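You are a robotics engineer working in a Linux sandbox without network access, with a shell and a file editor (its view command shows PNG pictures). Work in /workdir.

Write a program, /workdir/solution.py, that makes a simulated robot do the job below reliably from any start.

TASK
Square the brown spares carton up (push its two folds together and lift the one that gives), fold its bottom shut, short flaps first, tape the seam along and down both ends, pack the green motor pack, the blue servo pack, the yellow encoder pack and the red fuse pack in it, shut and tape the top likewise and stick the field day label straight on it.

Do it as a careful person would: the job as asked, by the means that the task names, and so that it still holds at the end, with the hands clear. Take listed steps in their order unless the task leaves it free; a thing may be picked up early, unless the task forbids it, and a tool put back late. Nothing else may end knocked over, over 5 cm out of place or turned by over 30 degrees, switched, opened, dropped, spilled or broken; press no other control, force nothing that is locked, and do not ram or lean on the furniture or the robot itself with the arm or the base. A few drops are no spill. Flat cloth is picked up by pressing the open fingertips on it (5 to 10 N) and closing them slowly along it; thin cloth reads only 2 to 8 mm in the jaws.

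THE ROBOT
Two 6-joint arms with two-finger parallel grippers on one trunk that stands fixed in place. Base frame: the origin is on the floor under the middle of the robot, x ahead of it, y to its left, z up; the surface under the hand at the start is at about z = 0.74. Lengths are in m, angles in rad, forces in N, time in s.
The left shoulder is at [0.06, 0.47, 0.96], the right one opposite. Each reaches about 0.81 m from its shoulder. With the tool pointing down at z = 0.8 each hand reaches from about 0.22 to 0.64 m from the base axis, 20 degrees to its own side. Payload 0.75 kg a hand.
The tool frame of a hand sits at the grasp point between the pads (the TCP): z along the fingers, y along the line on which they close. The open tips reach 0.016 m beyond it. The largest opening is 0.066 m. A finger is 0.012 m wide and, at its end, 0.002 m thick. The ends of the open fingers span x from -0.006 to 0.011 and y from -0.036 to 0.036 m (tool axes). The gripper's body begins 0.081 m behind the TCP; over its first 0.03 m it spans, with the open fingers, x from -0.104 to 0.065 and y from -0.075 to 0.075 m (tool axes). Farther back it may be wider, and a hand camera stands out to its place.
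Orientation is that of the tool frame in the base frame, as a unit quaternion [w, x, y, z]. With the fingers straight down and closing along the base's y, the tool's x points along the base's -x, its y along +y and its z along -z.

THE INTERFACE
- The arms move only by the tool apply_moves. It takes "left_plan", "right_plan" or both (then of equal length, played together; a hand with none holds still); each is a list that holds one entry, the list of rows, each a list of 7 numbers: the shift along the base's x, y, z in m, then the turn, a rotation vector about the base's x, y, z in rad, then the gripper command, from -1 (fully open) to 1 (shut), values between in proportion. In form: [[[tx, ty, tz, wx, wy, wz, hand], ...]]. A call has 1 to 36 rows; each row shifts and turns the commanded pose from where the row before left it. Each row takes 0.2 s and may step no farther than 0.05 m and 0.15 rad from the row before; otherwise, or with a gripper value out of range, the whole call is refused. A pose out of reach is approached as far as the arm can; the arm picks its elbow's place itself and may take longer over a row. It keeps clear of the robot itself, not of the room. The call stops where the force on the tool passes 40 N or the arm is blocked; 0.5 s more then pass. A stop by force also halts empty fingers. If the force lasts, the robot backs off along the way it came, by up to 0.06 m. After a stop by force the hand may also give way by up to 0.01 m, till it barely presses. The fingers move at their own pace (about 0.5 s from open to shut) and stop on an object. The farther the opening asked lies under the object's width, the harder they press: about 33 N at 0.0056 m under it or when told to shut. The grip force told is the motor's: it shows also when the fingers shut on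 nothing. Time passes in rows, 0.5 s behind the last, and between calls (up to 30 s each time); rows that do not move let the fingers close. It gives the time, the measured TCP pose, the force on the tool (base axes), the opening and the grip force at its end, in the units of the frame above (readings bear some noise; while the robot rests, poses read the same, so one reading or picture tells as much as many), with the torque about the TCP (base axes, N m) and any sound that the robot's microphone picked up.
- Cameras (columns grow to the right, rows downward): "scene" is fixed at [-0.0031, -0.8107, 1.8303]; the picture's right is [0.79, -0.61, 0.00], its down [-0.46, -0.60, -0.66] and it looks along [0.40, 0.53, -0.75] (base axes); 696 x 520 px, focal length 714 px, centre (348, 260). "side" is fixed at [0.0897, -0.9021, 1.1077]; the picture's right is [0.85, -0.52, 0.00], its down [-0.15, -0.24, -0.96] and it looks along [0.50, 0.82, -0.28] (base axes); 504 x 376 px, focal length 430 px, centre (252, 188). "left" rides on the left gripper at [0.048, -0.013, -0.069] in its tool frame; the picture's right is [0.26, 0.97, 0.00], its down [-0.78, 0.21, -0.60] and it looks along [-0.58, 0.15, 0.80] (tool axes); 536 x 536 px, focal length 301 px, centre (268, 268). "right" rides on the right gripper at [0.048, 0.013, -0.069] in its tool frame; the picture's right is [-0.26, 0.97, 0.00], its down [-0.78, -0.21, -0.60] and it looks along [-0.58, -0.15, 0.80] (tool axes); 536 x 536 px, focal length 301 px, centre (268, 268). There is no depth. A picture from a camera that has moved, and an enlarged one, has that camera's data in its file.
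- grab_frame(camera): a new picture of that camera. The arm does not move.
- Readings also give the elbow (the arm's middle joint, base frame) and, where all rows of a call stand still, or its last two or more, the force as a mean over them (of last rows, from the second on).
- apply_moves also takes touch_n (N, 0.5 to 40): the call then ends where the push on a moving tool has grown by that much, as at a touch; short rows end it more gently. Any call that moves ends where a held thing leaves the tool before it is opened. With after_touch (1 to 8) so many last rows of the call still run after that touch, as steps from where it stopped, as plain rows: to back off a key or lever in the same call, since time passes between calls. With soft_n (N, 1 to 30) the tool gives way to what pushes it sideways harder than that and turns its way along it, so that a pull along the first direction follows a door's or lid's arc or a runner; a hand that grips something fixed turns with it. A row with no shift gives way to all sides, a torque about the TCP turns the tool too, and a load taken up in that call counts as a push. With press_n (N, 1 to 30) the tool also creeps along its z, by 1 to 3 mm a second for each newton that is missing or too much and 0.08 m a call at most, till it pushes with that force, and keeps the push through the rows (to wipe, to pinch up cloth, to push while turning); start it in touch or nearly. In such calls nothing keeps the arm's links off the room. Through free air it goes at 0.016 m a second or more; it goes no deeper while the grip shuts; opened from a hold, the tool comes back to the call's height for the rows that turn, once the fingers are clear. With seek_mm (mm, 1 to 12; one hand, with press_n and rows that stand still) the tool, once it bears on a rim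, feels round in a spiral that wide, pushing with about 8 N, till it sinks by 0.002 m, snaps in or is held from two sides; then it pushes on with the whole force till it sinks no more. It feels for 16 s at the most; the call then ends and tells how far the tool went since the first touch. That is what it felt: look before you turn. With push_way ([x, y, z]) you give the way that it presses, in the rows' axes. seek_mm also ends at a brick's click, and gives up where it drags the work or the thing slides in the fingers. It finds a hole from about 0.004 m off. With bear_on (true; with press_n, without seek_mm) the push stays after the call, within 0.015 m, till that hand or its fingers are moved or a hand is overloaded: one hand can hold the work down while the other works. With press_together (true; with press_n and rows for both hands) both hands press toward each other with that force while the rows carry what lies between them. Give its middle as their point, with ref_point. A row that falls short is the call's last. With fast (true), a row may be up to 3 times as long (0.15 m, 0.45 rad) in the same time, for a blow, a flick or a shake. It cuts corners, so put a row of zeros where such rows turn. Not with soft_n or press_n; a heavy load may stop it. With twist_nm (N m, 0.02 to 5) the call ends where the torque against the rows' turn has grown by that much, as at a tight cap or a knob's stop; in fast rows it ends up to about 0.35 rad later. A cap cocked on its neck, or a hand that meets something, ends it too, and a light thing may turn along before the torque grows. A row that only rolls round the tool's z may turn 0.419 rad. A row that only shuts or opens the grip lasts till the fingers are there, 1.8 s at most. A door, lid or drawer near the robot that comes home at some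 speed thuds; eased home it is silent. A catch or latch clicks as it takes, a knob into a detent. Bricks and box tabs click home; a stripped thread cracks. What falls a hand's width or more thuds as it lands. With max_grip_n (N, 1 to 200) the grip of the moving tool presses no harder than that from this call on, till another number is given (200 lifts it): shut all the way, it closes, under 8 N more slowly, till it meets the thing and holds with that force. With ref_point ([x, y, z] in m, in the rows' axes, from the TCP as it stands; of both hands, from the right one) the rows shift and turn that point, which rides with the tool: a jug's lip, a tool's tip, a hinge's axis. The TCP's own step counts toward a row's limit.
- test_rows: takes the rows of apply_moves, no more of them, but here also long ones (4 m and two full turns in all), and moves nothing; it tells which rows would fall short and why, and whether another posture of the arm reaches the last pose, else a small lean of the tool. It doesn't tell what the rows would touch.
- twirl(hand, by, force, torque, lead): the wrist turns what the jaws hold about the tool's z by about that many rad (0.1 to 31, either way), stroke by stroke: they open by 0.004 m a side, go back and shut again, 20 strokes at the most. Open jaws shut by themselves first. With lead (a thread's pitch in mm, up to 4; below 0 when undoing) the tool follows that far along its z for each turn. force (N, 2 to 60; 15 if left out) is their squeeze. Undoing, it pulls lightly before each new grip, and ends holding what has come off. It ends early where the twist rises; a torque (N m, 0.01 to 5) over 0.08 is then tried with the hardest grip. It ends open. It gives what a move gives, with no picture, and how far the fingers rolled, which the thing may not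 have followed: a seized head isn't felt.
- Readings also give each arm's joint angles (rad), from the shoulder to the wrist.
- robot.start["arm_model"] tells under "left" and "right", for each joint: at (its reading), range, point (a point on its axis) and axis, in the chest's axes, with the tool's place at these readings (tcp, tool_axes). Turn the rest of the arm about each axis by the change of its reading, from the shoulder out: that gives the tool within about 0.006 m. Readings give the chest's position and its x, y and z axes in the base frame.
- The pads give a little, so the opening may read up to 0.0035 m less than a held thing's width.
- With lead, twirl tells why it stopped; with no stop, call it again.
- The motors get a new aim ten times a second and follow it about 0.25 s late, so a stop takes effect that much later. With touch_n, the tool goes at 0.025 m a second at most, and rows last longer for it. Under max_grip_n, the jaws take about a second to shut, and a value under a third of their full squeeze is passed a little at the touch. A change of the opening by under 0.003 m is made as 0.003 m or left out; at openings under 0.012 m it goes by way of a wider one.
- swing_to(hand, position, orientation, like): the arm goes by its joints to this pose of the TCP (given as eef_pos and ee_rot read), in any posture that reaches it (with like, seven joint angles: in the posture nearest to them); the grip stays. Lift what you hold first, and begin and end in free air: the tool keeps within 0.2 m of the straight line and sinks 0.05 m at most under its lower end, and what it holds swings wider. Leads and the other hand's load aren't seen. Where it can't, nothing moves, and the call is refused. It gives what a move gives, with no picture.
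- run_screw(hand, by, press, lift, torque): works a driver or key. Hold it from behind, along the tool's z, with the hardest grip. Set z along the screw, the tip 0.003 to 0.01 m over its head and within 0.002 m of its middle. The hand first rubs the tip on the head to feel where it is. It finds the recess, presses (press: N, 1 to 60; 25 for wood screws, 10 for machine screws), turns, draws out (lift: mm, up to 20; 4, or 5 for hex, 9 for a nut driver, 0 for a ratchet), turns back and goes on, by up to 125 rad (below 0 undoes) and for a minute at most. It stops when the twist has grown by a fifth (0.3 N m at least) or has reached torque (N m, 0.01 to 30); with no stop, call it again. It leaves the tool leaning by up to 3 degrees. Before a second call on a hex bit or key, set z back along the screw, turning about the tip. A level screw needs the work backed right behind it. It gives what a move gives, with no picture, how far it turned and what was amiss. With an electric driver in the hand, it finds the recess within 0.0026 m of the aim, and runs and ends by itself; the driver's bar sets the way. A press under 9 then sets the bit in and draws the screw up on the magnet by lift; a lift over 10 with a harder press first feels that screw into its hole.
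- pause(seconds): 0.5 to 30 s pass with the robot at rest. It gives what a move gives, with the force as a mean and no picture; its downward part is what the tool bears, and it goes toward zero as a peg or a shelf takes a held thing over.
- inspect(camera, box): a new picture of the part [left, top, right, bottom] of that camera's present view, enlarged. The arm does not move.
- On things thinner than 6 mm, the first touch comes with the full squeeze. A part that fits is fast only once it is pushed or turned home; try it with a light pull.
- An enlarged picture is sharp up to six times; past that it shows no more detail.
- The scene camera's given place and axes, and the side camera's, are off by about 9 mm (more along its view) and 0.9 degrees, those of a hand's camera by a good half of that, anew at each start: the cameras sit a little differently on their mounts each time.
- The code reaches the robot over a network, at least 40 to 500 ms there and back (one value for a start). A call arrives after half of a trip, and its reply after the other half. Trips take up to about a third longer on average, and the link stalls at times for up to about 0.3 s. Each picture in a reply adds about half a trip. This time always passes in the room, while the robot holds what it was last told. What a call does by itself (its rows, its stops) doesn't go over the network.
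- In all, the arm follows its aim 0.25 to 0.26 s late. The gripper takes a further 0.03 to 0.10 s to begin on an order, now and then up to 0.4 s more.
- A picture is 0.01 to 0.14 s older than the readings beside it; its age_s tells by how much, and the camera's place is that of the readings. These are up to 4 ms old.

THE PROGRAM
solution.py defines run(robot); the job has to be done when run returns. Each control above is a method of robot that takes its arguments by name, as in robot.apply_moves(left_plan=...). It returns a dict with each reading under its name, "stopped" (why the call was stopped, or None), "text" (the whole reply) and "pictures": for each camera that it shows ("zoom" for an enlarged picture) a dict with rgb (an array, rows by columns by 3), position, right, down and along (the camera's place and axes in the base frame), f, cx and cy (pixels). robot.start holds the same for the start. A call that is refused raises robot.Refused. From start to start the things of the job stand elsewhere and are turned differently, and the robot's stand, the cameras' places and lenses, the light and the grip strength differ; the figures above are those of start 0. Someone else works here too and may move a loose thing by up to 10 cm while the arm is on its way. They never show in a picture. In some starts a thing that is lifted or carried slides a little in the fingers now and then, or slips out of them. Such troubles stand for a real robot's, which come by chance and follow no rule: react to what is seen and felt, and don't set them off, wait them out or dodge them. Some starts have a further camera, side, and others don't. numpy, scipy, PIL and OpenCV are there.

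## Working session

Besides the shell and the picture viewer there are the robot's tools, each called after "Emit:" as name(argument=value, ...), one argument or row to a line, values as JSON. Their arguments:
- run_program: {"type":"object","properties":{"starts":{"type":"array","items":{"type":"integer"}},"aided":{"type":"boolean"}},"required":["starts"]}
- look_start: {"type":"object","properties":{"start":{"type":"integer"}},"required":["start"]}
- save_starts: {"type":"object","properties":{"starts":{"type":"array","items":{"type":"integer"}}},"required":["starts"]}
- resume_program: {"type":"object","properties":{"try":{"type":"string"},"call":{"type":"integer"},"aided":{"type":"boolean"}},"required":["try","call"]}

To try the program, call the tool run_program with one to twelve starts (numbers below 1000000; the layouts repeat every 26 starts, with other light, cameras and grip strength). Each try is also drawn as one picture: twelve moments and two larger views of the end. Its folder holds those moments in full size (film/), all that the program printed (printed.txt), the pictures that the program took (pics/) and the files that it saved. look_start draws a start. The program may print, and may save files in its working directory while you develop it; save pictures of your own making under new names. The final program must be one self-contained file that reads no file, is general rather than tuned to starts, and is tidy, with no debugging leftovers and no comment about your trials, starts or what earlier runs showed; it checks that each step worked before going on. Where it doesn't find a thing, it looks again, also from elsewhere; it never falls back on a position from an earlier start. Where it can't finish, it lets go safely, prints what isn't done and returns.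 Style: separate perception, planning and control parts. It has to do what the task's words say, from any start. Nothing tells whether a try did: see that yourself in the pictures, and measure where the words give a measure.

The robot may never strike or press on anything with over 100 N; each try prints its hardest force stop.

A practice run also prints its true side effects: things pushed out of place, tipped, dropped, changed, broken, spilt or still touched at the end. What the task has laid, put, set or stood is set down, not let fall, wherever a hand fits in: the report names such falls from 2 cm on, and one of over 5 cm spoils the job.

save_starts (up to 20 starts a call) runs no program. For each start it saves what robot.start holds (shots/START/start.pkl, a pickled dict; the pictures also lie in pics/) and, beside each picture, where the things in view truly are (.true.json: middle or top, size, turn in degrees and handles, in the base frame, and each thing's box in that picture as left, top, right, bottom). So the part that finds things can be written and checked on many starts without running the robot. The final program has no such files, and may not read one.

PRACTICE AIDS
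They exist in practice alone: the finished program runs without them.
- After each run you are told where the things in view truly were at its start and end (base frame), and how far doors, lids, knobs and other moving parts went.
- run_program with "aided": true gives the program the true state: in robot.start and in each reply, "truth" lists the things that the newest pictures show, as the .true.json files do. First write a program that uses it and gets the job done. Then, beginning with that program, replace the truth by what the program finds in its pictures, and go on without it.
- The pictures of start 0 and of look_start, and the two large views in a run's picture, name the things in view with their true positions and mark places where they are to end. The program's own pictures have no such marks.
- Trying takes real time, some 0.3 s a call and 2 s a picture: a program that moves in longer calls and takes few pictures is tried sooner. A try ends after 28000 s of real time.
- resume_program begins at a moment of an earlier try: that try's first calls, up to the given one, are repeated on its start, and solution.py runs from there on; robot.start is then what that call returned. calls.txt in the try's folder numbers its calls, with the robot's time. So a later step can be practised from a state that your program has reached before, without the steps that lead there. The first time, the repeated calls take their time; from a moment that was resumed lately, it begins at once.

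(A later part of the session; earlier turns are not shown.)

```bash
cd /workdir; cat src/e_moves.py
```

```text
# ======================================================================
# Planning: the paths on which the hands work on the things. Angles given as plain numbers are in degrees.
# ======================================================================

MAX_GAP = 0.066
TIP = vec(0.0025, 0, 0.016)  # the point between the fingertips, in the tool frame
CAMERA, CAMERA_AIM = vec(0.048, 0, -0.069), 31  # where a hand's camera sits, and how far off the tool's z it sees best


def tip_at(R, point):
    return Pose(point - R @ TIP, R)


def lean(toward, tilt):
    """The tool's axes when it leans back from upright toward a direction; the jaws close across that direction."""
    way, c, s = heading(bearing(toward)), math.cos(rad(tilt)), math.sin(rad(tilt))
    return axes_zx(-s * way - c * Z, c * way - s * Z)


def watching(target, toward, distance, slant):
    """The pose from which a hand's camera looks at a target, standing off toward a direction."""
    eye = target - distance * lean(toward, slant)[:, 2]
    R = lean(toward, slant - CAMERA_AIM)
    return Pose(eye - R @ CAMERA, R)


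# For the left hand (the right one mirrors it): its place, the point of the table that it points at, and its roll.
SURVEY = (((0.36, 0.34, 1.08), (0.38, 0.33), 0), ((0.25, 0.35, 1.05), (0.45, 0.3), -30),
          ((0.3, 0.2, 1.15), (0.58, 0), 0), ((0.36, 0.14, 1.12), (0.42, -0.12), 0),
          ((0.4, 0.18, 1.1), (0.4, 0.14), 0), ((0.5, 0.22, 0.98), (0.56, 0.08), 0),
          ((0.5, 0.32, 1.0), (0.42, 0.12), -70), ((0.42, 0.12, 0.95), (0.44, 0.05), -110),
          ((0.34, 0.13, 0.97), (0.5, 0.16), -60), ((0.28, 0.28, 0.96), (0.44, 0.15), 70),
          ((0.44, 0.15, 1.0), (0.38, 0.1), 100), ((0.46, 0.4, 1.04), (0.45, 0.2), 120),
          ((0.36, 0.55, 1.08), (0.44, 0.58), 20), ((0.45, 0.58, 1.06), (0.45, 0.6), -60))


def surveying(side, shoulder):
    """Poses from which a hand's camera sees the table from many sides; the two hands keep out of each other's way."""
    poses, mirror = [], vec(1, SIGN[side], 1)
    for place, target, roll in SURVEY[::SIGN[side]]:
        way = mirror * (vec(*target, TABLE) - place)
        poses.append(Pose(mirror * place, turn(way, SIGN[side] * rad(roll))
                          @ axes_zx(way, (shoulder - mirror * place) * (1, 1, 0))))
    return poses


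def dragging(start, goal, spot, shoulder, tilt, force=6):
    """Fingertips pressed on a spot of the flat carton take it from one place to another."""
    frames = [start.middle.toward(goal.middle, k) for k in np.linspace(0, 1, 5)]
    toward = frames[2].inv()(shoulder) - spot
    poses = [frame * tip_at(lean(toward, tilt), spot + Z * 0.009) for frame in frames]
    pulls = [0.5 * force * unit(b.p - a.p + 1e-6) for a, b in zip(poses, poses[1:])]
    return ([poses[0].shifted(Z * 0.09), poses[0].shifted(Z * 0.012), poses[0].pushing(-Z * force)]
            + [pose.pushing(pull - Z * force) for pose, pull in zip(poses[1:], pulls)]
            + [poses[-1].shifted(Z * 0.012), poses[-1].shifted(Z * 0.09)])


def at_fold(frame, side, x, z, tilt=40, inward=0.0, down=0.0):
    """Shut fingers that point at one of the lying carton's two outer folds."""
    way = SIGN[side] * frame.R[:, 0]
    R = axes_zy(way * math.tan(rad(tilt)) - Z, -frame.R[:, 0])
    return tip_at(R, frame((x, 0, z))).pushing(inward * way - down * Z)


def at_rising_fold(frame, angle, inward=0.0, down=0.0, outside=0.0, above=0.0):
    x, z = vec(LONG / 2 + outside, 0.002 + above) + SHORT * heading(rad(angle))[:2]
    return at_fold(frame, "right", x, z, 40 - 0.3 * min(angle, 60), inward, down)


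FOLD_PUSH = {2: 18, 8: 18, 15: 17, 30: 12, 50: 7, 70: 4, 90: 3}  # the force with which the fold is pushed at each angle
OVERBEND = (100, 112, 125, 134)
STOP_AT_FOLD = -LONG / 2 - 0.006  # where the left fingers stand, for the carton to be pushed against
BESIDE_FOLDS = {"left": -LONG / 2 - 0.022, "right": LONG / 2 + SHORT + 0.022}


def squaring(frame):
    """The outline of both hands' moves in squaring the carton up."""
    paths = {side: [at_fold(frame, side, x, z) for z in (0.1, 0.004)] for side, x in BESIDE_FOLDS.items()}
    paths["left"] += [at_fold(frame, "left", STOP_AT_FOLD, 0.004)] + leaving_fold(frame)
    paths["right"] += [at_rising_fold(frame, angle) for angle in (2, 30, 60, 90) + OVERBEND]
    return paths


def leaving_fold(frame):
    return [at_fold(frame, "left", -0.13, 0.035), at_fold(frame, "left", -0.26, 0.14)]


def clamp_axis(carton):
    """The line on which both hands hold the carton between them: the y axis of this frame."""
    if isinstance(carton, Sleeve):
        return carton.middle * flat_pose(0, 0, carton.rise[2] / 2 + BOARD, math.pi / 2)
    return carton.frame.shifted(Z * (0.095 if carton.inverted else 0.084))


def fork(side, axis, roll, out=0.0, force=0.0, tilt=13, skew=0):
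    """Fingertips on one end of the carton; the y axis of the frame runs from hand to hand."""
    way = SIGN[side] * axis.R[:, 1]
    R = turn(axis.R[:, 1], rad(roll)) @ turn(Z, rad(skew)) @ lean(way, 90 - tilt * math.cos(rad(roll)))
    return tip_at(R, axis.p + way * (END + out)).pushing(-force * way)


def carried(start, goal, lift):
    """The line between the hands on its way at a height over the table (0 in sliding), with the part of the way done."""
    ends = [Pose((*end.p[:2], TABLE + lift), end.R) if lift else end for end in (start, goal)]
    return [(ends[0].toward(ends[1], done), done) for done in np.linspace(0, 1, 9)]


def carrying(side, start, goal, roll, lift, force, first, tilt, skew, over):
    """One hand's part in moving the carton between both hands, rolling it over on the way or else sliding it."""
    def pose(axis, done, out=0.0, push=0.0, up=0.0):
        return fork(side, axis.shifted(Z * up), first + done * roll, out, push, tilt, skew)

    return ([pose(start, 0, 0.04, up=over), pose(start, 0, 0.022, up=0.01), pose(start, 0, 0.003), pose(start, 0, 0, force)]
            + [pose(axis, done, 0, force) for axis, done in carried(start, goal, lift)]
            + [pose(goal, 1, 0, force, -0.002), pose(goal, 1, 0.022, up=0.01), pose(goal, 1, 0.04, up=over)])


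def on_flap(carton, way, angle, radius, off, shift=0.0):
    """A point by the flap that hinges toward a direction: so far from the hinge and off its outer face; and its normal."""
    short = abs(way @ carton.frame.R[:, 1]) > 0.5
    hinge = carton.frame((0, shift, carton.hinge - INSET * short)) + way * ((END if short else SIDE) - BOARD / 2)
    c, s = math.cos(rad(angle)), math.sin(rad(angle))
    normal = c * way + s * Z
    return hinge + radius * (c * Z - s * way) + off * normal, normal


# The paths on the flaps have two poses on the way in and three on the way out. The hand leans by so much more than usual.


def folding_short(carton, side, more):
    """Bends a short flap far into the carton, so that it stays down. The hand rights itself to clear the hinge.

    The light carton follows fingertips that slide on it. So they keep to one spot near the flap's edge till it is level,
    and then take a new one nearer the hinge.
    """
    way = SIGN[side] * carton.frame.R[:, 1]

    def pose(angle, radius, force=0.0):
        point, normal = on_flap(carton, way, angle, radius, 0.005)
        return tip_at(lean(way, np.interp(angle, (100, 150), (31, 15)) + more), point).pushing(-force * normal)

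    start = pose(min(math.degrees(carton.flaps[SIDES.index(side)]), 0) - 20, 0.06)
    return ([start.shifted(Z * 0.08), start]
            + [pose(angle, 0.06, min(angle / 4, 4)) for angle in np.linspace(0, 90, 7)]
            + [pose(65, 0.06), pose(45, 0.06), pose(45, 0.036)]
            + [pose(angle, 0.036, 7) for angle in np.linspace(66, 156, 7)]
            + [pose(100, 0.036), pose(55, 0.036), pose(55, 0.036).shifted(Z * 0.09)])


def folding_long(carton, side, more):
    """Folds a long flap down: the left hand the far one, the right hand the near one.

    The leaning fingers cross, so that they meet the flaps' edges right opposite each other and don't turn the carton.
    """
    way = SIGN[side] * carton.frame.R[:, 0]
    R = lean(SIGN[side] * carton.frame.R[:, 1], 45 + 10 * SIGN[side] + more)
    first, depth = min(math.degrees(carton.flaps[2 + SIDES.index(side)]), 0) - 8, 0.017 - 0.002 * SIGN[side]

    def pose(angle, force=0.0):
        edge, _ = on_flap(carton, way, angle, FLAP, 0, 0.05 - SIGN[side] * CROSS)
        c, s = math.cos(rad(max(angle, 0))), math.sin(rad(max(angle, 0)))
        return tip_at(R, edge + (0.019 * s + 0.01 * c) * way + (0.006 * s - depth * c) * Z).pushing(
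            -force * (c * way + s * Z))

    start = pose(first).shifted(way * 0.014)
    return ([start.shifted(Z * 0.07), start]
            + [pose(angle, np.interp(angle, (first, 45), (1, 5))) for angle in np.linspace(first, 90, 10)]
            + [pose(70), pose(30), pose(30).shifted(Z * 0.06)])


CROSS = 0.018


def spread_angle(carton):
    """How far the long flaps are bent outward: for a hand to fit between them, and at the top to reach into the carton."""
    return 28 if carton.inverted else 85


def spreading(carton, side, more):
    """Bends a long flap outward. The hand keeps high till it is past the short flap."""
    way, widest = SIGN[side] * carton.frame.R[:, 0], spread_angle(carton)

    def pose(angle, force=0.0):
        point, normal = on_flap(carton, way, -angle, np.interp(angle, (0, 35, 70), (0.056, 0.061, 0.056)), -0.004,
                                0.068 - SIGN[side] * 0.02)
        tilt = np.interp(angle, (20, 70), (39, 49)) if side == "left" else 25
        return tip_at(lean(SIGN[side] * carton.frame.R[:, 1], tilt + more), point).pushing(force * normal)

    start, end = pose(-max(math.degrees(carton.flaps[2 + SIDES.index(side)]), 0)).shifted(-way * 0.015), pose(widest / 2 - 15)
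    return ([start.shifted(Z * 0.07), start]
            + [pose(angle, np.interp(angle, (0, 25), (1.5, 5))) for angle in np.linspace(0, widest, 6)]
            + [pose(0.7 * widest), end, end.shifted(Z * 0.08)])


def holding_flaps(carton):
    """The open left fingers press both long flaps flat."""
    pose = carton.frame * tip_at(lean(heading(rad(75)), 55), vec(0, 0.04, carton.top + 0.005))
    return [pose.shifted(Z * 0.12), pose.shifted(Z * 0.05), pose.pushing(-Z * 12)]


def holding_aside(carton):
    """The shut left fingers keep the far flap down, beside the tape's way."""
    pose = carton.frame * tip_at(lean(heading(rad(52)), 62), vec(0.05, 0.05, carton.top + 0.005))
    return [pose.shifted(Z * 0.035), pose.shifted(Z * 0.003), pose.pushing(-Z * 9)]


def gun_grip(tilt=31):
    """The right hand's pose in the gun's frame."""
    return Pose((-0.037, -0.018, -0.008), lean(-X, tilt))


def sagged(grip, times=1.0):
    """The grip once the lifted gun has sagged in the jaws."""
    return grip.toward(Pose((0.005, -0.002, 0.001), turn(Y, rad(6))).inv() * grip, times)


def fetching(pose):
    """The way down to the lying gun."""
    return [pose.shifted(Z * 0.17), pose.shifted(Z * 0.055), pose]


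GUN_TAIL = vec(-0.135, -0.018, 0)


def upright_across(point, across, sign, tilt):
    """A hand whose jaws close along a level line, one way round or the other, tilted about that line."""
    return Pose(point, turn(across, rad(tilt)) @ axes_zy(-Z, sign * across))


def on_handle(gun, ahead, sign, tilt, sideways):
    """A hand on the handle of the gun, whichever way up that lies; so far ahead of its tail."""
    point = np.maximum(gun.frame(GUN_TAIL + X * ahead), (-9, -9, TABLE + 0.021 + 0.0004 * abs(sideways)))
    return upright_across(point, gun.frame.R[:, 1 if gun.up else 2], sign, tilt).turned(turn(gun.frame.R[:, 0], rad(sideways)))


# The paths that set a fallen gun right have three poses to the grip, and two away from it.


def toppling(frame, angle):
    """The turn by which a gun that stands on edge tips over toward lying as it should."""
    fall = -unit(frame.R[:, 2] * (1, 1, 0))
    return Pose().turned(turn(cross(Z, fall), rad(angle)), vec(*frame(GUN_HUB)[:2], TABLE) + GUN_LEVEL * fall)


def towing(gun, taken, place):
    """The gun is dragged to a place; one that stands on edge is tipped over there."""
    poses = [(gun.frame.toward(place, k) * gun.frame.inv() * taken).shifted(Z * 0.004) for k in np.linspace(0, 1, 6)]
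    poses += [toppling(place, angle) * poses[-1] for angle in (24, 48) if gun.up == 0]
    drawn = descent(poses[-1], 0.05)[0]
    return descent(taken, 0.13) + poses + [drawn, drawn.shifted(Z * 0.09)]


def hoisting(taken, place, sign, tilts, shoulder):
    """The gun is lifted by its tail till it hangs, and is laid down at a place, roller first. It pivots in the jaws."""
    def over_place(x, z):
        return upright_across(place((x, GUN_TAIL[1], z)), place.R[:, 1], sign, np.interp(z, (0.05, 0.25), tilts))

    length, out = 0.284, (taken.p - shoulder) * (1, 1, 0)
    arc = [over_place(0.02 - length * math.sin(angle), length * math.cos(angle) - GUN_LEVEL)
           for angle in np.radians((8, 22, 40, 60))] + [over_place(GUN_TAIL[0], 0)]
    return (descent(taken, 0.13) + [taken.shifted(Z * 0.34 - unit(out) * max(norm(out) - 0.45, 0)), arc[0].shifted(Z * 0.085)]
            + arc + descent(arc[-1], 0.13)[1::-1])


# The roller's way over the carton: its place along the seam and over the top, the gun's slope, and the forces with
# which it presses along the seam and down. The hand rests between these runs.
NEAR, FAR = -END - ROLLER_RADIUS, END + ROLLER_RADIUS
TAPE_RUNS = {
    "come": ((NEAR - 0.03, 0.04, 62, 0, 0), (NEAR - 0.018, -0.053, 70, 0, 0)),
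    "meet near end": ((NEAR, -0.053, 70, 5, 0),),
    "climb": ((NEAR, -0.015, 68, 5, 0), (NEAR, 0, 66, 3, -2), (NEAR + 0.004, 0.02, 63, 0, -2), (0.015 - END, 0.02, 60, 1, 0),
              (0.018 - END, ROLLER_RADIUS, 60, 0, 8), (-0.05, ROLLER_RADIUS, 60, 0, 8)),
    "run": ((0.04, ROLLER_RADIUS, 45, 0, 8), (0.098, ROLLER_RADIUS, 30, 0, 8)),
    "round": ((0.108, ROLLER_RADIUS, 25, 0, 4), (END + 0.003, 0.011, 25, 0, 1), (FAR + 0.007, 0.004, 25, 0, 0),
              (FAR + 0.007, -0.008, 25, 0, 0)),
    "meet far end": ((FAR, -0.008, 25, -4, 0),),
    "cut": ((FAR, -0.025, 26, -4, 0), (FAR, -0.05, 36, -4, 0), (FAR, -0.056, 55, -3, 0), (FAR + 0.01, -0.065, 55, 0, 0),
            (FAR + 0.025, -0.05, 55, 0, 0)),
    "leave": ((FAR + 0.028, 0.03, 55, 0, 0), (0.05, 0.07, 60, 0, 0), (-0.15, 0.06, 60, 0, 0))}


def taping(carton, grip, runs=TAPE_RUNS):
    """The right hand's path for these runs of a taping."""
    seam = carton.frame.R[:, 1]

    def pose(place, height, slope, forward, down):
        roller, (c, s, _) = carton.frame((0, place, carton.top + height)), heading(rad(slope))
        R = axes_zx(-carton.frame.R[:, 0], -c * seam - s * Z)
        return (Pose(roller - R @ GUN_ROLLER, R) * grip).pushing(forward * seam - down * Z, roller)

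    return [pose(*point) for run in runs for point in TAPE_RUNS[run]]


def pack_grip(size, tilt=8):
    """The hand's pose in a pack's frame: the jaws close along its y, and the hand leans toward its x."""
    return tip_at(lean(X, tilt), Z * (size[2] / 2 - 0.016))


# The packs go in two stacks in the middle of the carton, where the short flaps pass them. For each: how far its middle
# is from the seam, and how far it may be off along the seam.
LAYOUT = {"green": (0.029, 0.005), "blue": (0.031, 0.014), "yellow": (0.033, 0.01), "red": (0.036, 0.014)}


def stowed(carton, name, sizes):
    """A pack's frame as the hand lets go of it in the carton, and the block of the room that it then has to lie in.

    It goes on the lower stack. On the floor it lies along the seam and goes in tilted, for the hand to clear the wall;
    on top it lies across.
    """
    levels = {1: FLOOR, -1: FLOOR}
    for other in itertools.takewhile(name.__ne__, PACKS):
        levels[min(levels, key=levels.get)] += sizes[other][2]
    half, size, (across, play) = min(levels, key=levels.get), sizes[name], LAYOUT[name]
    on_top = levels[half] > FLOOR
    lying = carton.frame * flat_pose(half * across, 0, levels[half] + size[2] / 2, rad(180 if on_top else -90))
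    tilt = 0.0 if on_top else rad(10)
    return (lying.turned(turn(carton.frame.R[:, 1], -half * tilt)).shifted(Z * tilt * size[1] / 2),
            Block(lying, size + 2 * (vec(0.011, play, 0.006) if on_top else vec(play, 0.011, 0.006))))


def descent(pose, height=0.09):
    """The way down to a pose along the tool's own axis."""
    return [pose.shifted(-pose.R[:, 2] * height), pose.shifted(-pose.R[:, 2] * 0.03), pose]


def label_grip(pitch, flip, skew=0):
    """The hand's pose in the label's frame as it pinches the free end."""
    R = turn(Z, rad(skew)) @ axes_zx(vec(1, 0, -math.tan(rad(pitch))), flip * Y)
    return tip_at(R, vec(0.018 - LABEL[0] / 2, 0, -0.003))


def label_place(carton, side):
    """Where a hand lays the label: on the near flap, with the free end toward itself."""
    return carton.frame * flat_pose(-0.032, 0, carton.top, -SIGN[side] * math.pi / 2)


def peeling(label, flip, skew):
    """Three poses to the label's free end, and three away with it."""
    pose = label * label_grip(20, flip, skew)
    back = -unit(pose.R[:, 2] * (1, 1, 0))
    return ([pose.shifted(0.05 * back + 0.1 * Z), pose.shifted(0.04 * back), pose]
            + [pose.shifted(label.R @ vec(-x, 0, z)) for x, z in ((0.03, 0.015), (0.08, 0.06), (0.08, 0.14))])


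def laying(place, flip, skew):
    """Four poses lower the hanging label so that its far end lands first; in three more the fingers draw off it."""
    R = label_grip(35, flip, skew).R

    def pose(height, back=0.0):
        return place * tip_at(R, vec(LABEL[0] / 2 - math.sqrt(0.075 ** 2 - min(height, 0.05) ** 2) - back, 0, height))

    return [pose(0.1), pose(0.055), pose(0.03), pose(0.004), pose(0.006, 0.02), pose(0.015, 0.05), pose(0.08, 0.09)]


def dabbing(place, x, tilt):
    """Parted fingertips press the label on, leaning toward its far end."""
    pose = place * tip_at(lean(X, tilt), X * x)
    return [pose.shifted(Z * 0.015), pose.pushing(-Z * 8), pose.shifted(Z * 0.015)]
```

```bash
cd /workdir; cat src/f_plan.py
```

```text
# ======================================================================
# Planning: room, reach and places. A margin of 1 is ample; under 0 a move can't be made.
# ======================================================================

SAFE_LEVEL = TABLE + 0.32
STAND = Block.spanning(Pose(), (-0.3, 0.17), (-0.7, 0.7), (0, 0.85))
GIVE = 0.004  # m by which a hand aims beyond its place for each newton that it exerts

# Balls (x, y, z, radius) that cover a shut finger and the rest of a hand, in the tool frame.
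FINGER_BALLS = np.array([(0.002, 0.001, 0.012, 0.004), (0, 0.005, -0.005, 0.008), (0, 0.01, -0.028, 0.015),
                         (0, 0.014, -0.055, 0.022)])
HAND_BALLS = np.array([(0, -0.055, -0.095, 0.022), (0, 0, -0.095, 0.03), (0, 0.055, -0.095, 0.022), (0, 0, -0.14, 0.04),
                       (0, 0, -0.2, 0.04), (0.05, 0, -0.08, 0.026), (-0.08, 0, -0.125, 0.03)])


def outline(*things):
    """Tiny balls all over things."""
    points = np.concatenate([block.surface() for thing in things for block in thing.blocks()])
    return np.column_stack([points, np.full(len(points), 0.001)])


def swept(balls, poses):
    return np.concatenate([np.column_stack([pose(balls[:, :3]), balls[:, 3]]) for pose in poses])


def apart(balls, others):
    distances = np.linalg.norm(balls[:, None, :3] - others[None, :, :3], axis=2)
    return float((distances - balls[:, 3:] - others[:, 3]).min())


def distance_from(block, balls):
    """How far a block is from the nearest of the balls."""
    return float((block.distance(balls[:, :3]) - balls[:, 3]).min())


def choose(options, margins, purpose):
    """Of (cost, option) pairs, the option whose least margin is best for its cost."""
    best, choice = -math.inf, None
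    for cost, option in sorted(options, key=lambda pair: pair[0]):
        least = 1.0
        if least - cost <= best:
            break
        for margin in margins(option):
            least = min(least, margin)
            if least <= max(0.0, best + cost):
                break
        else:
            best, choice = least - cost, option
    if choice is None:
        raise Trouble("there is no room or no reach to " + purpose)
    return choice


def places(xs, ys, yaws):
    """Frames on the table, on a grid given by (first, last, step) three times; the turn is in degrees."""
    ranges = [np.arange(first, last + step / 2, step) for first, last, step in (xs, ys, yaws)]
    return [flat_pose(x, y, TABLE, rad(yaw)) for x, y, yaw in itertools.product(*ranges)]


def effort(a, b):
    """The cost of moving a thing between two frames."""
    return norm((b.p - a.p)[:2]) + 0.2 * abs(wrap(b.yaw - a.yaw))


Move = collections.namedtuple("Move", "paths gap")  # each hand's waypoints, and the jaws' gap


class Grasp(collections.namedtuple("Grasp", "side block grip gap")):
    """A hand's move onto a pack; the grip is its pose in the frame of the pack's block."""

    @property
    def paths(self):
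        return {self.side: descent(self.block.pose * self.grip)}


class GunGrasp(collections.namedtuple("GunGrasp", "frame grip")):
    """The right hand's move onto the lying gun, whose frame this is."""

    side, gap = "right", 0.052

    @property
    def paths(self):
        return {"right": fetching(self.frame * self.grip)}


# A move that sets the fallen gun right, with the jaws' gap on its handle and the gun as it then lies.
Righting = collections.namedtuple("Righting", "paths gap pinch gun")


class Labelling(collections.namedtuple("Labelling", "side label flip skew tilt")):
    """A hand's move onto the label, with its grip and the lean of the other hand as it presses the label on."""

    gap = 0.03

    @property
    def paths(self):
        return {self.side: peeling(self.label, self.flip, self.skew)}


class World:
    """What is known to stand where."""

    def __init__(self, edge, things, clutter_points):
        self.edge, self.things, self.clutter = edge, things, cKDTree(clutter_points)
        self.lifted = None  # the name of a thing that a hand has taken from its place
        self.packed = {}  # the blocks of the packs that are done with, in the carton's frame

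    def but(self, name, thing):
        """The world as it would be with a thing elsewhere."""
        other = copy.copy(self)
        other.things = {**self.things, name: thing}
        return other

    def clearance(self, balls, without=()):
        points = balls[:, :3]
        distance = self.clutter.query(points, distance_upper_bound=0.12)[0] - 0.004
        blocks = [block for name, thing in self.things.items() if name not in (*without, self.lifted)
                  for block in thing.blocks()]
        for block in blocks + [STAND]:
            distance = np.minimum(distance, block.distance(points))
        return float((distance - balls[:, 3]).min())

    def room_inside(self, balls):
        """The margin for reaching into the open carton. The fingers may brush its walls."""
        carton = self.things["carton"]
        body, *flaps = carton.blocks()
        shaft = Block(body.pose, body.size + (0.016, 0.016, 1))
        low = balls[balls[:, 2] < TABLE + carton.hinge]
        packs = [Block(carton.frame * block.pose, block.size) for block in self.packed.values()]
        return min([float(np.min(-shaft.distance(low[:, :3]) - low[:, 3], initial=1))]
                   + [distance_from(block, balls) + 0.012 for block in flaps]
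                   + [distance_from(block, balls) + 0.009 for block in packs]) / 0.015

    def room(self, balls, without=()):
        over_table = 1.0 if "table" in without else (balls[:, 2] - balls[:, 3] - TABLE).min() / 0.005
        return min(over_table, (self.clearance(balls, without) - 0.003) / 0.022)


class Planner:
    def __init__(self, models, world):
        self.models, self.world = models, world

    def with_carton(self, carton):
        return Planner(self.models, self.world.but("carton", carton))

    def balls(self, side, poses, gap, held=None):
        """Balls that cover a hand, what it holds (balls in the tool frame) and its forearm, at all these poses."""
        model, finger = self.models[side], FINGER_BALLS + (0, gap / 2, 0, 0)
        hand = np.concatenate([finger, finger * (1, -1, 1, 1), HAND_BALLS] + ([] if held is None else [held]))
        wrists = np.array([pose.p - model.hand * pose.R[:, 2] for pose in poses])
        elbows = model.elbows(wrists)
        forearm = np.concatenate([wrists + k * (elbows - wrists) for k in (0.2, 0.4, 0.6, 0.8, 1.0)])
        return np.concatenate([swept(hand, poses), np.column_stack([forearm, np.full(len(forearm), 0.035)])])

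    def margins(self, move, without=(), held=None):
        for side, path in move.paths.items():
            yield self.models[side].rate(path)[0]
        for side, path in move.paths.items():
            yield self.world.room(self.balls(side, along(path), move.gap, held), without)
            aims = [pose.shifted(GIVE * pose.load[:3]) for pose in path]
            yield distance_from(STAND, self.balls(side, aims, move.gap)) / 0.025

    def route(self, side, here, goal, gap, held, others, heavy):
        """Joint angles to pass through on a clear way to a goal; others are the balls of the other arm."""
        model = self.models[side]

        def lowered(k):
            """The posture a part of the way along in which what the hand holds is no higher than it has to be."""
            q = np.add(here, k * np.subtract(goal, here))
            q[4] = math.copysign(max(abs(q[4]), BENT), q[4])
            point = model.chain(here)[0].toward(model.chain(goal)[0], k).p
            for point[2] in np.arange(TABLE + 0.07, SAFE_LEVEL + 0.1, 0.02):
                for _ in range(3):
                    for solution in model.solve(Pose(point, model.chain(q)[0].R))[:1]:
                        q[:3] = solution[:3]
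                if clearance(tuple(q), tuple(q)) > 0.04:
                    break
            return tuple(q)

        def retreats(q):
            """Postures higher up and nearer the shoulder, each as a list of one stop; and the empty list."""
            pose = model.chain(q)[0]
            rise, inward = max(SAFE_LEVEL - pose.p[2], 0), unit((model.shoulder - pose.p) * (1, 1, 0))
            tracks = [model.follow(along([pose, pose.shifted(up * Z + back * inward)]), q)
                      for up, back in ((rise / 2, 0.02), (rise, 0.04), (rise + 0.08, 0.08), (rise, 0.18))]
            return [[]] + [[tuple(track[-1])] for track in tracks
                           if track is not None and model.room(track) > 0.05 and (track[:, 4] * q[4]).min() > 0]

        @functools.cache
        def clearance(a, b):
            track = np.concatenate([np.linspace(c, d, 2 + int(np.abs(d - c).max() / 0.08))
                                    for c, d in itertools.pairwise(model.stops(a, b))])
            balls = self.balls(side, [model.chain(q)[0] for q in track], gap, held)
            return min(self.world.clearance(balls), apart(balls, others) - 0.01, (balls[:, 2] - balls[:, 3]).min() - TABLE)

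        here, goal, home = tuple(here), tuple(goal), tuple(model.solve(self.home(side))[0])
        ends = min(clearance(here, here), clearance(goal, goal))
        floor, ample = min(0.0, ends - 0.006), min(0.03, ends - 0.002)
        ways = [[here] + up + aside + over + [goal] for up in retreats(here) for aside in ([], [home]) for over in retreats(goal)]
        options = [(0.02 * len(way) + 0.02 * np.abs(np.diff(way, axis=0)).max(1).sum(), way) for way in ways]
        if heavy and np.abs(np.subtract(goal, here)).max() > 0.8:
            options.append((-0.5, [here, *map(lowered, np.linspace(0, 1, 7)[1:-1]), goal]))
        way = choose(options, lambda way: ((clearance(*leg) - floor) / (ample - floor) for leg in zip(way, way[1:])),
                     "move the %s hand" % side)
        return np.array(way[1:])

    def home(self, side):
        return Pose((0.33, SIGN[side] * 0.36, SAFE_LEVEL), lean(vec(-1, SIGN[side] * 0.4, 0), 10))

    def watch(self, side, target, distance, toward, slant):
        """A move to where a hand's camera sees a target well, from about this bearing, distance and slant."""
        options = [(0.01 * abs(steeper) + 0.004 * abs(aside) + 2 * more,
                    Move({side: [watching(target, heading(toward + rad(aside)), distance + more, slant - steeper)]}, MAX_GAP))
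                   for steeper in (20, 10, 0, -10, -20) for aside in (-30, 0, 30) for more in (0, 0.06, 0.15)]

        def margins(move):
            yield from self.margins(move)
            yield (self.world.clearance(self.balls(side, move.paths[side], MAX_GAP)) - 0.02) / 0.03

        return choose(options, margins, "look with the %s hand" % side)

    # ---- the flat carton

    def drag(self, start, goal):
        """The move that takes the flat carton to a goal: by the right hand alone where it needn't turn."""
        def paths(side, spots):
            shoulder = self.models[side].shoulder
            for spot in (vec(x, y, 0) for x, y in spots):
                ends = [start.middle(spot), goal.middle(spot)]
                reach = max(norm((end - shoulder)[:2]) for end in ends)
                if reach < 0.66 and min(end[0] for end in ends) > self.world.edge + 0.02:
                    path = dragging(start, goal, spot, shoulder, float(np.interp(reach, (0.57, 0.63), (5, 16))))
                    yield spot, functools.cache(lambda path=path: min(
                        self.margins(Move({side: path}, 0.03), ("carton", *PACKS)))), path

        if abs(wrap(goal.frame.yaw - start.frame.yaw)) < rad(4):
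            options = [(norm(spot), ([margin], {"right": path}))
                       for spot, margin, path in paths("right", itertools.product((-0.06, 0, 0.06), repeat=2))]
        else:
            spots = list(itertools.product((-0.165, -0.11, 0, 0.11, 0.165), (-0.105, 0, 0.105)))
            options = [(3 * (0.4 - norm(a - b)), ([left_margin, right_margin], {"left": left, "right": right}))
                       for (a, left_margin, left), (b, right_margin, right)
                       in itertools.product(paths("left", spots), paths("right", spots))
                       if norm(a - b) > 0.24 and min(l.p[1] - r.p[1] for l, r in zip(left, right)) > 0.1]
        return Move(choose(options, lambda option: (margin() for margin in option[0]), "drag the carton")[1], 0.03)

    def sliding_room(self, start, goal):
        balls = swept(outline(Sleeve.flat(0, 0, 0)) - (0, 0, TABLE, 0), along([start.middle, goal.middle], 0.02, 0.1))
        return self.world.room(balls, ("carton", "table", *PACKS))

    def squaring_margins(self, frame):
        yield (frame.p[0] - self.world.edge - 0.075) / 0.03
        yield from self.margins(Move(squaring(frame), 0), ("carton", "table", *PACKS))
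        leaning = [Sleeve(frame * Pose(-0.01 * X), rad(angle)) for angle in (22, 45, 68, 90, 112, 135)]
        yield self.world.room(outline(Sleeve(frame), *leaning), ("carton", "table", *PACKS))

    def squaring_place(self, flat):
        options = [(1.5 * effort(flat.middle, place), Sleeve.flat(*place.p[:2], place.yaw))
                   for place in places((0.34, 0.5, 0.02), (-0.32, -0.14, 0.02), (-100, -60, 5))]
        straight = [(cost - 0.1, Sleeve.flat(*option.middle.p[:2], flat.frame.yaw)) for cost, option in options
                    if abs(wrap(option.frame.yaw - flat.frame.yaw)) < rad(2.5)]
        return choose([(-0.3, flat)] + straight + options, lambda option: self.squaring_margins(option.frame),
                      "square the carton")

    def way(self, flat, goal):
        """The places through which the flat carton is dragged to a goal, turning it a part of the way at a time."""
        if goal is flat:
            return [flat]
        angle = wrap(goal.frame.yaw - flat.frame.yaw)
        turns = math.ceil((abs(angle) - rad(4)) / rad(35))
        spots = [tuple(place.p[:2]) for place in places((0.32, 0.5, 0.02), (-0.32, -0.12, 0.02), (0, 0, 1))]
        first, last = (0, *flat.middle.p[:2]), (turns, *goal.middle.p[:2])

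        @functools.cache
        def at(stop):
            lying = Sleeve.flat(*stop[1:], flat.frame.yaw + angle * stop[0] / max(turns, 1))
            return lying, min(1.0, (stop[1] - self.world.edge - 0.07) / 0.03, self.sliding_room(lying, lying))

        queue, reached = [(0.0, [first])], set()
        while queue:
            cost, stops = heapq.heappop(queue)
            stop = stops[-1]
            if stop in reached:
                continue
            if len(stops) > 1:
                (before, had), (lying, has) = at(stops[-2]), at(stop)
                if self.sliding_room(before, lying) < min(had, has, 0.3) - 0.1 or not self.can(self.drag, before, lying):
                    continue
            if stop == last:
                return [at(stop)[0] for stop in stops]
            reached.add(stop)
            onward = [(stop[0] + 1, *spot) for spot in spots + [last[1:]] if math.dist(spot, stop[1:]) < 0.07]
< truncated lines 295-321 >
...de: path}), "carry the carton") for side in SIDES}
        return Move(paths, gap), min(margins(paths))

    def rolling(self, carton, goal, rolls, without=()):
        """The move that rolls the carton over to an axis by one of these angles, clear of what stands round; and its margin."""
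        start = clamp_axis(carton)
        balls = swept(outline(carton), [start.inv()])

        def best(roll):
            rooms = {lift: self.world.room(swept(balls, [axis * Pose(R=turn(Y, rad(done * roll))) for axis, done
                                                         in carried(start, goal, lift)]), ("carton", "table", *without))
                     for lift in (0.16, 0.19, 0.22, 0.25)}
            for lift in sorted(rooms, key=lambda lift: -min(rooms[lift], 0.6)):
                with contextlib.suppress(Trouble):
                    move, margin = self.both_ends(start, goal, roll, lift, 0.045, without)
                    return move, min(margin, 0.3 + rooms[lift])
            return None, -1.0

        return choose([(0.0, best(roll)) for roll in rolls], lambda option: option[1:], "roll the carton over")

    def sliding(self, carton, frame):
        """The move that slides the standing carton to a frame, and its margin."""
        axes = clamp_axis(carton), clamp_axis(carton.moved(frame))
        with contextlib.suppress(Trouble):
            return self.both_ends(*axes, 0, 0, 0.045, ())
        move, margin = self.both_ends(*axes, 0, 0, 0, ())
        return move, 0.3 * margin

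    def on_flaps(self, bending, carton):
        """Both hands' move on two flaps."""
        return Move({side: choose([(0.03 * abs(more), bending(carton, side, more)) for more in (0, 2, 4, -7, -14)],
                                  lambda path: [2 * self.models[side].rate(path)[0]], "fold a flap") for side in SIDES},
                    0.04 if bending is folding_short else 0)

    def work_moves(self, carton):
        """All that the hands do at the standing carton: the moves, each with what is held in it."""
        yield Move({"left": holding_flaps(carton) + holding_aside(carton)}, MAX_GAP), None
        for grip in (gun_grip(), sagged(gun_grip(), 1.3)):
            yield Move({"right": taping(carton, grip)}, 0.02), swept(outline(Gun(Pose())), [grip.inv()])
        yield self.on_flaps(folding_short, carton), None
        yield self.on_flaps(spreading, carton), None
        yield self.on_flaps(folding_long, carton.folded(0, 0, *[-STAY * spread_angle(carton)] * 2)), None
        if not carton.inverted:
            for name, size in PACKS.items():
                yield Move({"right": descent(stowed(carton, name, PACKS)[0] * pack_grip(size), 0.2)}, MAX_GAP), None

    def work_margins(self, frame):
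        cartons = [Carton(frame, inverted, (0, 0, 0, 0)) for inverted in (True, False)]
        yield (cartons[1].pieces()[0][:, 0].min() - self.world.edge + 0.04) / 0.04
        yield self.world.room(outline(cartons[1].folded(0, 0, -90, -90)), ("carton", "table", *PACKS))
        try:
            for move, held in itertools.chain(*map(self.work_moves, cartons)):
                yield from self.margins(move, ("carton", "gun", *PACKS), held)
            yield self.rolling(cartons[0], clamp_axis(cartons[1]), (180, -180), PACKS)[1] + 0.1
        except Trouble:
            yield -1.0

    def work_place(self):
        usual = flat_pose(0.42, -0.18, TABLE, rad(30))
        return choose([(effort(usual, place), place) for place in places((0.34, 0.48, 0.01), (-0.24, -0.12, 0.02),
                                                                        (10, 40, 5))],
                      self.work_margins, "work on the carton")

    def traffic(self, way, work):
        """Low balls that cover what the carton and the hands sweep through in the whole job."""
        lying = way[-1]
        upright = Carton(work, False, np.radians((0, 0, -90, -90)))
        moves = [(self.drag(a, b), None) for a, b in zip(way, way[1:])] + [(Move(squaring(lying.frame), 0), None)]
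        moves += [*self.work_moves(Carton(work, True, (0, 0, 0, 0))), *self.work_moves(upright.folded(0, 0, 0, 0))]
        for axis in [clamp_axis(upright)] + [clamp_axis(Sleeve(lying.frame * Pose(x * X), rad(90))) for x in (0, -0.04)]:
            moves.append((Move({side: [fork(side, axis, roll, 0.03) for roll in (0, 180)] for side in SIDES}, 0.045), None))
        balls = np.concatenate(
            [self.balls(side, along(path), move.gap, held) for move, held in moves for side, path in move.paths.items()]
            + [swept(outline(Sleeve.flat(0, 0, 0)) - (0, 0, TABLE, 0), along([flat.middle for flat in way], 0.02, 0.1)),
               outline(upright, *(Sleeve(lying.frame * Pose(x * X), rad(135)) for x in (0, -0.04)))])
        return balls[balls[:, 2] - balls[:, 3] < TABLE + 0.07]

    # ---- the packs

    @staticmethod
    def grasps(side, block, stowing=False, straight=False):
        """A hand's ways to take a pack, with their costs. The jaws set the pack square to themselves."""
        slants = [(0, 0)] + [(9, 0), (-9, 0), (17, 0), (-17, 0), (0, 14), (0, -14)] * (not straight)
        for tilt, (sideways, askew), spun, play in itertools.product(
                (8, 0, 16) + (24, 32, 40) * (not stowing), slants, map(block.spun, range(4)), (0.026, 0.018, 0.011)):
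            width, grip = spun.size[1] + 0.006 * bool(askew), pack_grip(spun.size, tilt)
            if width < 0.056 and not (stowing and spun.size[1] > spun.size[0]):
                gripped = spun.pose * Pose().turned(turn(Z, rad(askew)) @ turn(X, rad(sideways)), grip(TIP))
                yield (0.012 * abs(tilt - 8) + 0.03 * abs(sideways) + 0.02 * abs(askew)
                       + 20 * (0.026 - play + width - min(block.size[:2])),
                       Grasp(side, Block(gripped, spun.size), grip, min(width + play, MAX_GAP)))

    def grasp(self, name, side, block, stowing=False):
        """The best grasp of a pack: on the table, or in the carton to put it right."""
        carton = self.world.things["carton"]
        inside = isinstance(carton, Carton) and carton.holds(block)

        def margins(grasp):
            yield from self.margins(grasp, (name,) + ("carton",) * inside)
            if inside:
                yield self.world.room_inside(self.balls(side, along(grasp.paths[side]), grasp.gap))

        return choose(self.grasps(side, block, stowing, stowing and not inside), margins, "take the %s pack" % name)

    def first_to_move(self, names):
        """Which of these packs is best moved first, and by which hand. The right one has to hand it over."""
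        options = [(cost + 0.25 * (side == "right") - 0.1 * grasp.block.pose.p[1], (name, grasp)) for name in names
                   for side in SIDES for cost, grasp in self.grasps(side, self.world.things[name])]
        name, grasp = choose(options, lambda option: self.margins(option[1], option[:1]), "take a pack out of the way")
        return name, grasp.side

    def spot(self, name, grasp, suits, costs):
        """Where a grasped pack is best put down: a free place that suits."""
        shoulder = self.models[grasp.side].shoulder

        def margins(block):
            yield (block.corners()[:, 0].min() - self.world.edge) / 0.02
            yield (self.world.clearance(outline(block), (name,)) - 0.01) / 0.035
            yield from suits(block)
            yield from self.margins(grasp._replace(block=block), (name,))

        return choose([(costs(place.p) + 0.002 * abs(aside),
                        standing_on(TABLE, grasp.block.size, *place.p[:2], bearing(shoulder - place.p) + rad(aside)))
                       for place in places((0.28, 0.58, 0.02), (-0.12, 0.46, 0.02), (0, 0, 1))
                       for aside in (0, 45, -45, 90, -90)], margins, "put the %s pack down" % name)

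    def handing_over(self, name, grasp):
        """Where a grasped pack is put down for the other hand to take it."""
        taker = OTHER[grasp.side]

        def suits(block):
            yield (0.64 - norm((block.pose.p - self.models[taker].shoulder)[:2])) / 0.04
            yield max(min(self.margins(Grasp(taker, spun, pack_grip(spun.size), MAX_GAP), (name,)))
                      for spun in map(block.spun, range(4)) if spun.size[1] <= spun.size[0])

        return self.spot(name, grasp, suits, lambda point: norm(point[:2] - (0.36, 0.02)))

    def in_the_way(self, name, traffic, work):
        """Whether a pack lies in the traffic, or will be out of reach once the carton stands at its work place."""
        block, later = self.world.things[name], self.with_carton(Carton(work, False, np.radians((0, 0, -60, -60))))
        return distance_from(block, traffic) < 0.01 or not (self.can(later.grasp, name, "left", block)
                                                            or self.can(later.grasp, name, "right", block, True))

    def parking(self, name, grasp, traffic):
        """Where the left hand puts a grasped pack to have it out of the traffic."""
        return self.spot(name, grasp, lambda spot: [(distance_from(spot, traffic) - 0.018) / 0.02],
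                         lambda point: 1.5 * norm((point - grasp.block.pose.p)[:2]))

    # ---- the gun

    def gun_grasp(self, carton):
        """A grasp of the gun with which the carton can be taped. The jaws set right a gun that lies a little askew."""
        frame = self.world.things["gun"].frame

        def margins(grasp):
            yield from self.margins(grasp, ("gun",))
            for times in (0, 1.3):
                yield self.models["right"].rate(taping(carton, sagged(grasp.grip, times)))[0]

        return choose([(0.01 * (31 - tilt) + 0.025 * abs(askew),
                        GunGrasp(frame.turned(turn(Z, rad(askew)), frame(gun_grip().p)), gun_grip(tilt)))
                       for tilt in (31, 27, 23, 19) for askew in (0, 7, -7)], margins, "take the tape gun")

    def gun_return(self, frame, grip):
        """The move that lays the gun down where it was, or nearly so."""
        return choose([(0.03 * abs(askew), GunGrasp(frame.turned(turn(Z, rad(askew))), grip)) for askew in (0, 8, -8, 16, -16)],
                      lambda move: self.margins(move, ("gun", "table")), "lay the tape gun down")

    def handle_grips(self):
        """The right hand's poses on the handle of the fallen gun that it has room for, with their costs and styles."""
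        gun = self.world.things["gun"]
        for style in itertools.product((0, 0.04, 0.075), (1, -1), (0, 20, -20, 40, -40, 55, -55), (0, 22, -22)):
            taken = on_handle(gun, *style)
            if (min(self.margins(Move({"right": descent(taken, 0.13)}, GunGrasp.gap), ("gun", "table"))) > 0
                    and distance_from(gun.blocks()[1], self.balls("right", descent(taken), GunGrasp.gap)) > 0):
                yield 0.005 * abs(style[2]) + 0.015 * abs(style[3]), taken, style

    def gun_righting(self, home):
        """The move that takes a fallen gun back to where it was, or at least toward there."""
        def hoists(taken, sign, tilt):
            """The hand leans back so far that the gun hangs with its roller ahead, and doesn't stand on it."""
            for tilts in itertools.product((5, -20), (tilt - 42, tilt - 55)):
                for place in (home.shifted(vec(x, y, 0)) for x in (0, -0.05) for y in (0, 0.04, -0.04, 0.08)):
                    path = hoisting(taken, place, sign, tilts, self.models["right"].shoulder)
                    hanging = [Pose(pose.p - Z * 0.2) for pose in along(path[3:5])]
                    yield 0.005 * np.abs(tilts).sum() + 4 * effort(home, place) - 2, (path, hanging + [place], 0.003)

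        def tows(taken):
            for k, turning in itertools.product((1, 0.6, 0.3, 0), (1, 0.5, 0)):
                place = Pose(gun.frame.p + k * (home.p - gun.frame.p) * (1, 1, 0),
                             turn(Z, turning * wrap(home.yaw - gun.frame.yaw)) @ gun.frame.R)
                frames = along([gun.frame, place])[1:] + ([toppling(place, 90) * place] if gun.up == 0 else [])
                if gun.up == 0 or effort(gun.frame, place) > 0.03:
                    yield 3 * effort(home, place), (towing(gun, taken, place), frames, 0.006)

        def margins(option):
            path, frames, _ = option
            yield from self.margins(Move({"right": path}, GunGrasp.gap), ("gun", "table"))
            yield self.world.room(outline(*map(Gun, frames)), ("gun", "table")) + 0.8

        gun, options = self.world.things["gun"], []
        for cost, taken, (ahead, sign, tilt, sideways) in self.handle_grips():
            ways = itertools.chain(tows(taken), hoists(taken, sign, tilt) if gun.up < 0 and ahead == sideways == 0 else ())
            options += [(cost + more, option) for more, option in ways]
        path, frames, squeeze = choose(options, margins, "put the fallen tape gun back")
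        return Righting({"right": path}, GunGrasp.gap, gun.handle.size[1 if gun.up else 2] - squeeze, Gun(frames[-1]))

    # ---- the label

    def labelling(self):
        """The best way to take the label and stick it on, and its margin."""
        carton, label = self.world.things["carton"], self.world.things["feeder"].frame

        def margins(way):
            place = label_place(carton, way.side)
            dabs = dabbing(place, 0.031, way.tilt) + dabbing(place, -0.033, way.tilt)
            yield from self.margins(way, ("feeder",))
            yield from self.margins(Move({way.side: laying(place, way.flip, way.skew)}, 0.01), ("carton",))
            yield from self.margins(Move({OTHER[way.side]: dabs}, 0.03), ("carton",))

        way = choose([(0.02 * abs(skew) + 0.005 * (tilt - 25), Labelling(side, label, flip, skew, tilt))
                      for side in SIDES for flip in (1, -1) for skew in (0, 15, -15, 30, -30) for tilt in (25, 40, 55)],
                     margins, "take the label and stick it on")
        return way, min(margins(way)) - 0.02 * abs(way.skew)

    def labelling_place(self):
        """Where the shut carton has to stand for the label to be taken and stuck on."""
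        carton = self.world.things["carton"]

        def margins(moved):
            if moved is not carton:
                yield (moved.pieces()[0][:, 0].min() - self.world.edge + 0.01) / 0.03
                frames = along([carton.frame, moved.frame])
                yield self.world.room(outline(*map(carton.moved, frames)), ("carton", "table")) + 0.2
            planner = self.with_carton(moved)
            yield planner.labelling()[1] if self.can(planner.labelling) else -1.0
            if moved is not carton:
                yield self.sliding(carton, moved.frame)[1] if self.can(self.sliding, carton, moved.frame) else -1.0

        return choose([(-0.5, carton)] + [(effort(carton.frame, place), carton.moved(place)) for place in
                                          places((0.33, 0.45, 0.03), (-0.34, 0.18, 0.04), (-15, 45, 15))],
                      margins, "take the label and stick it on")
```

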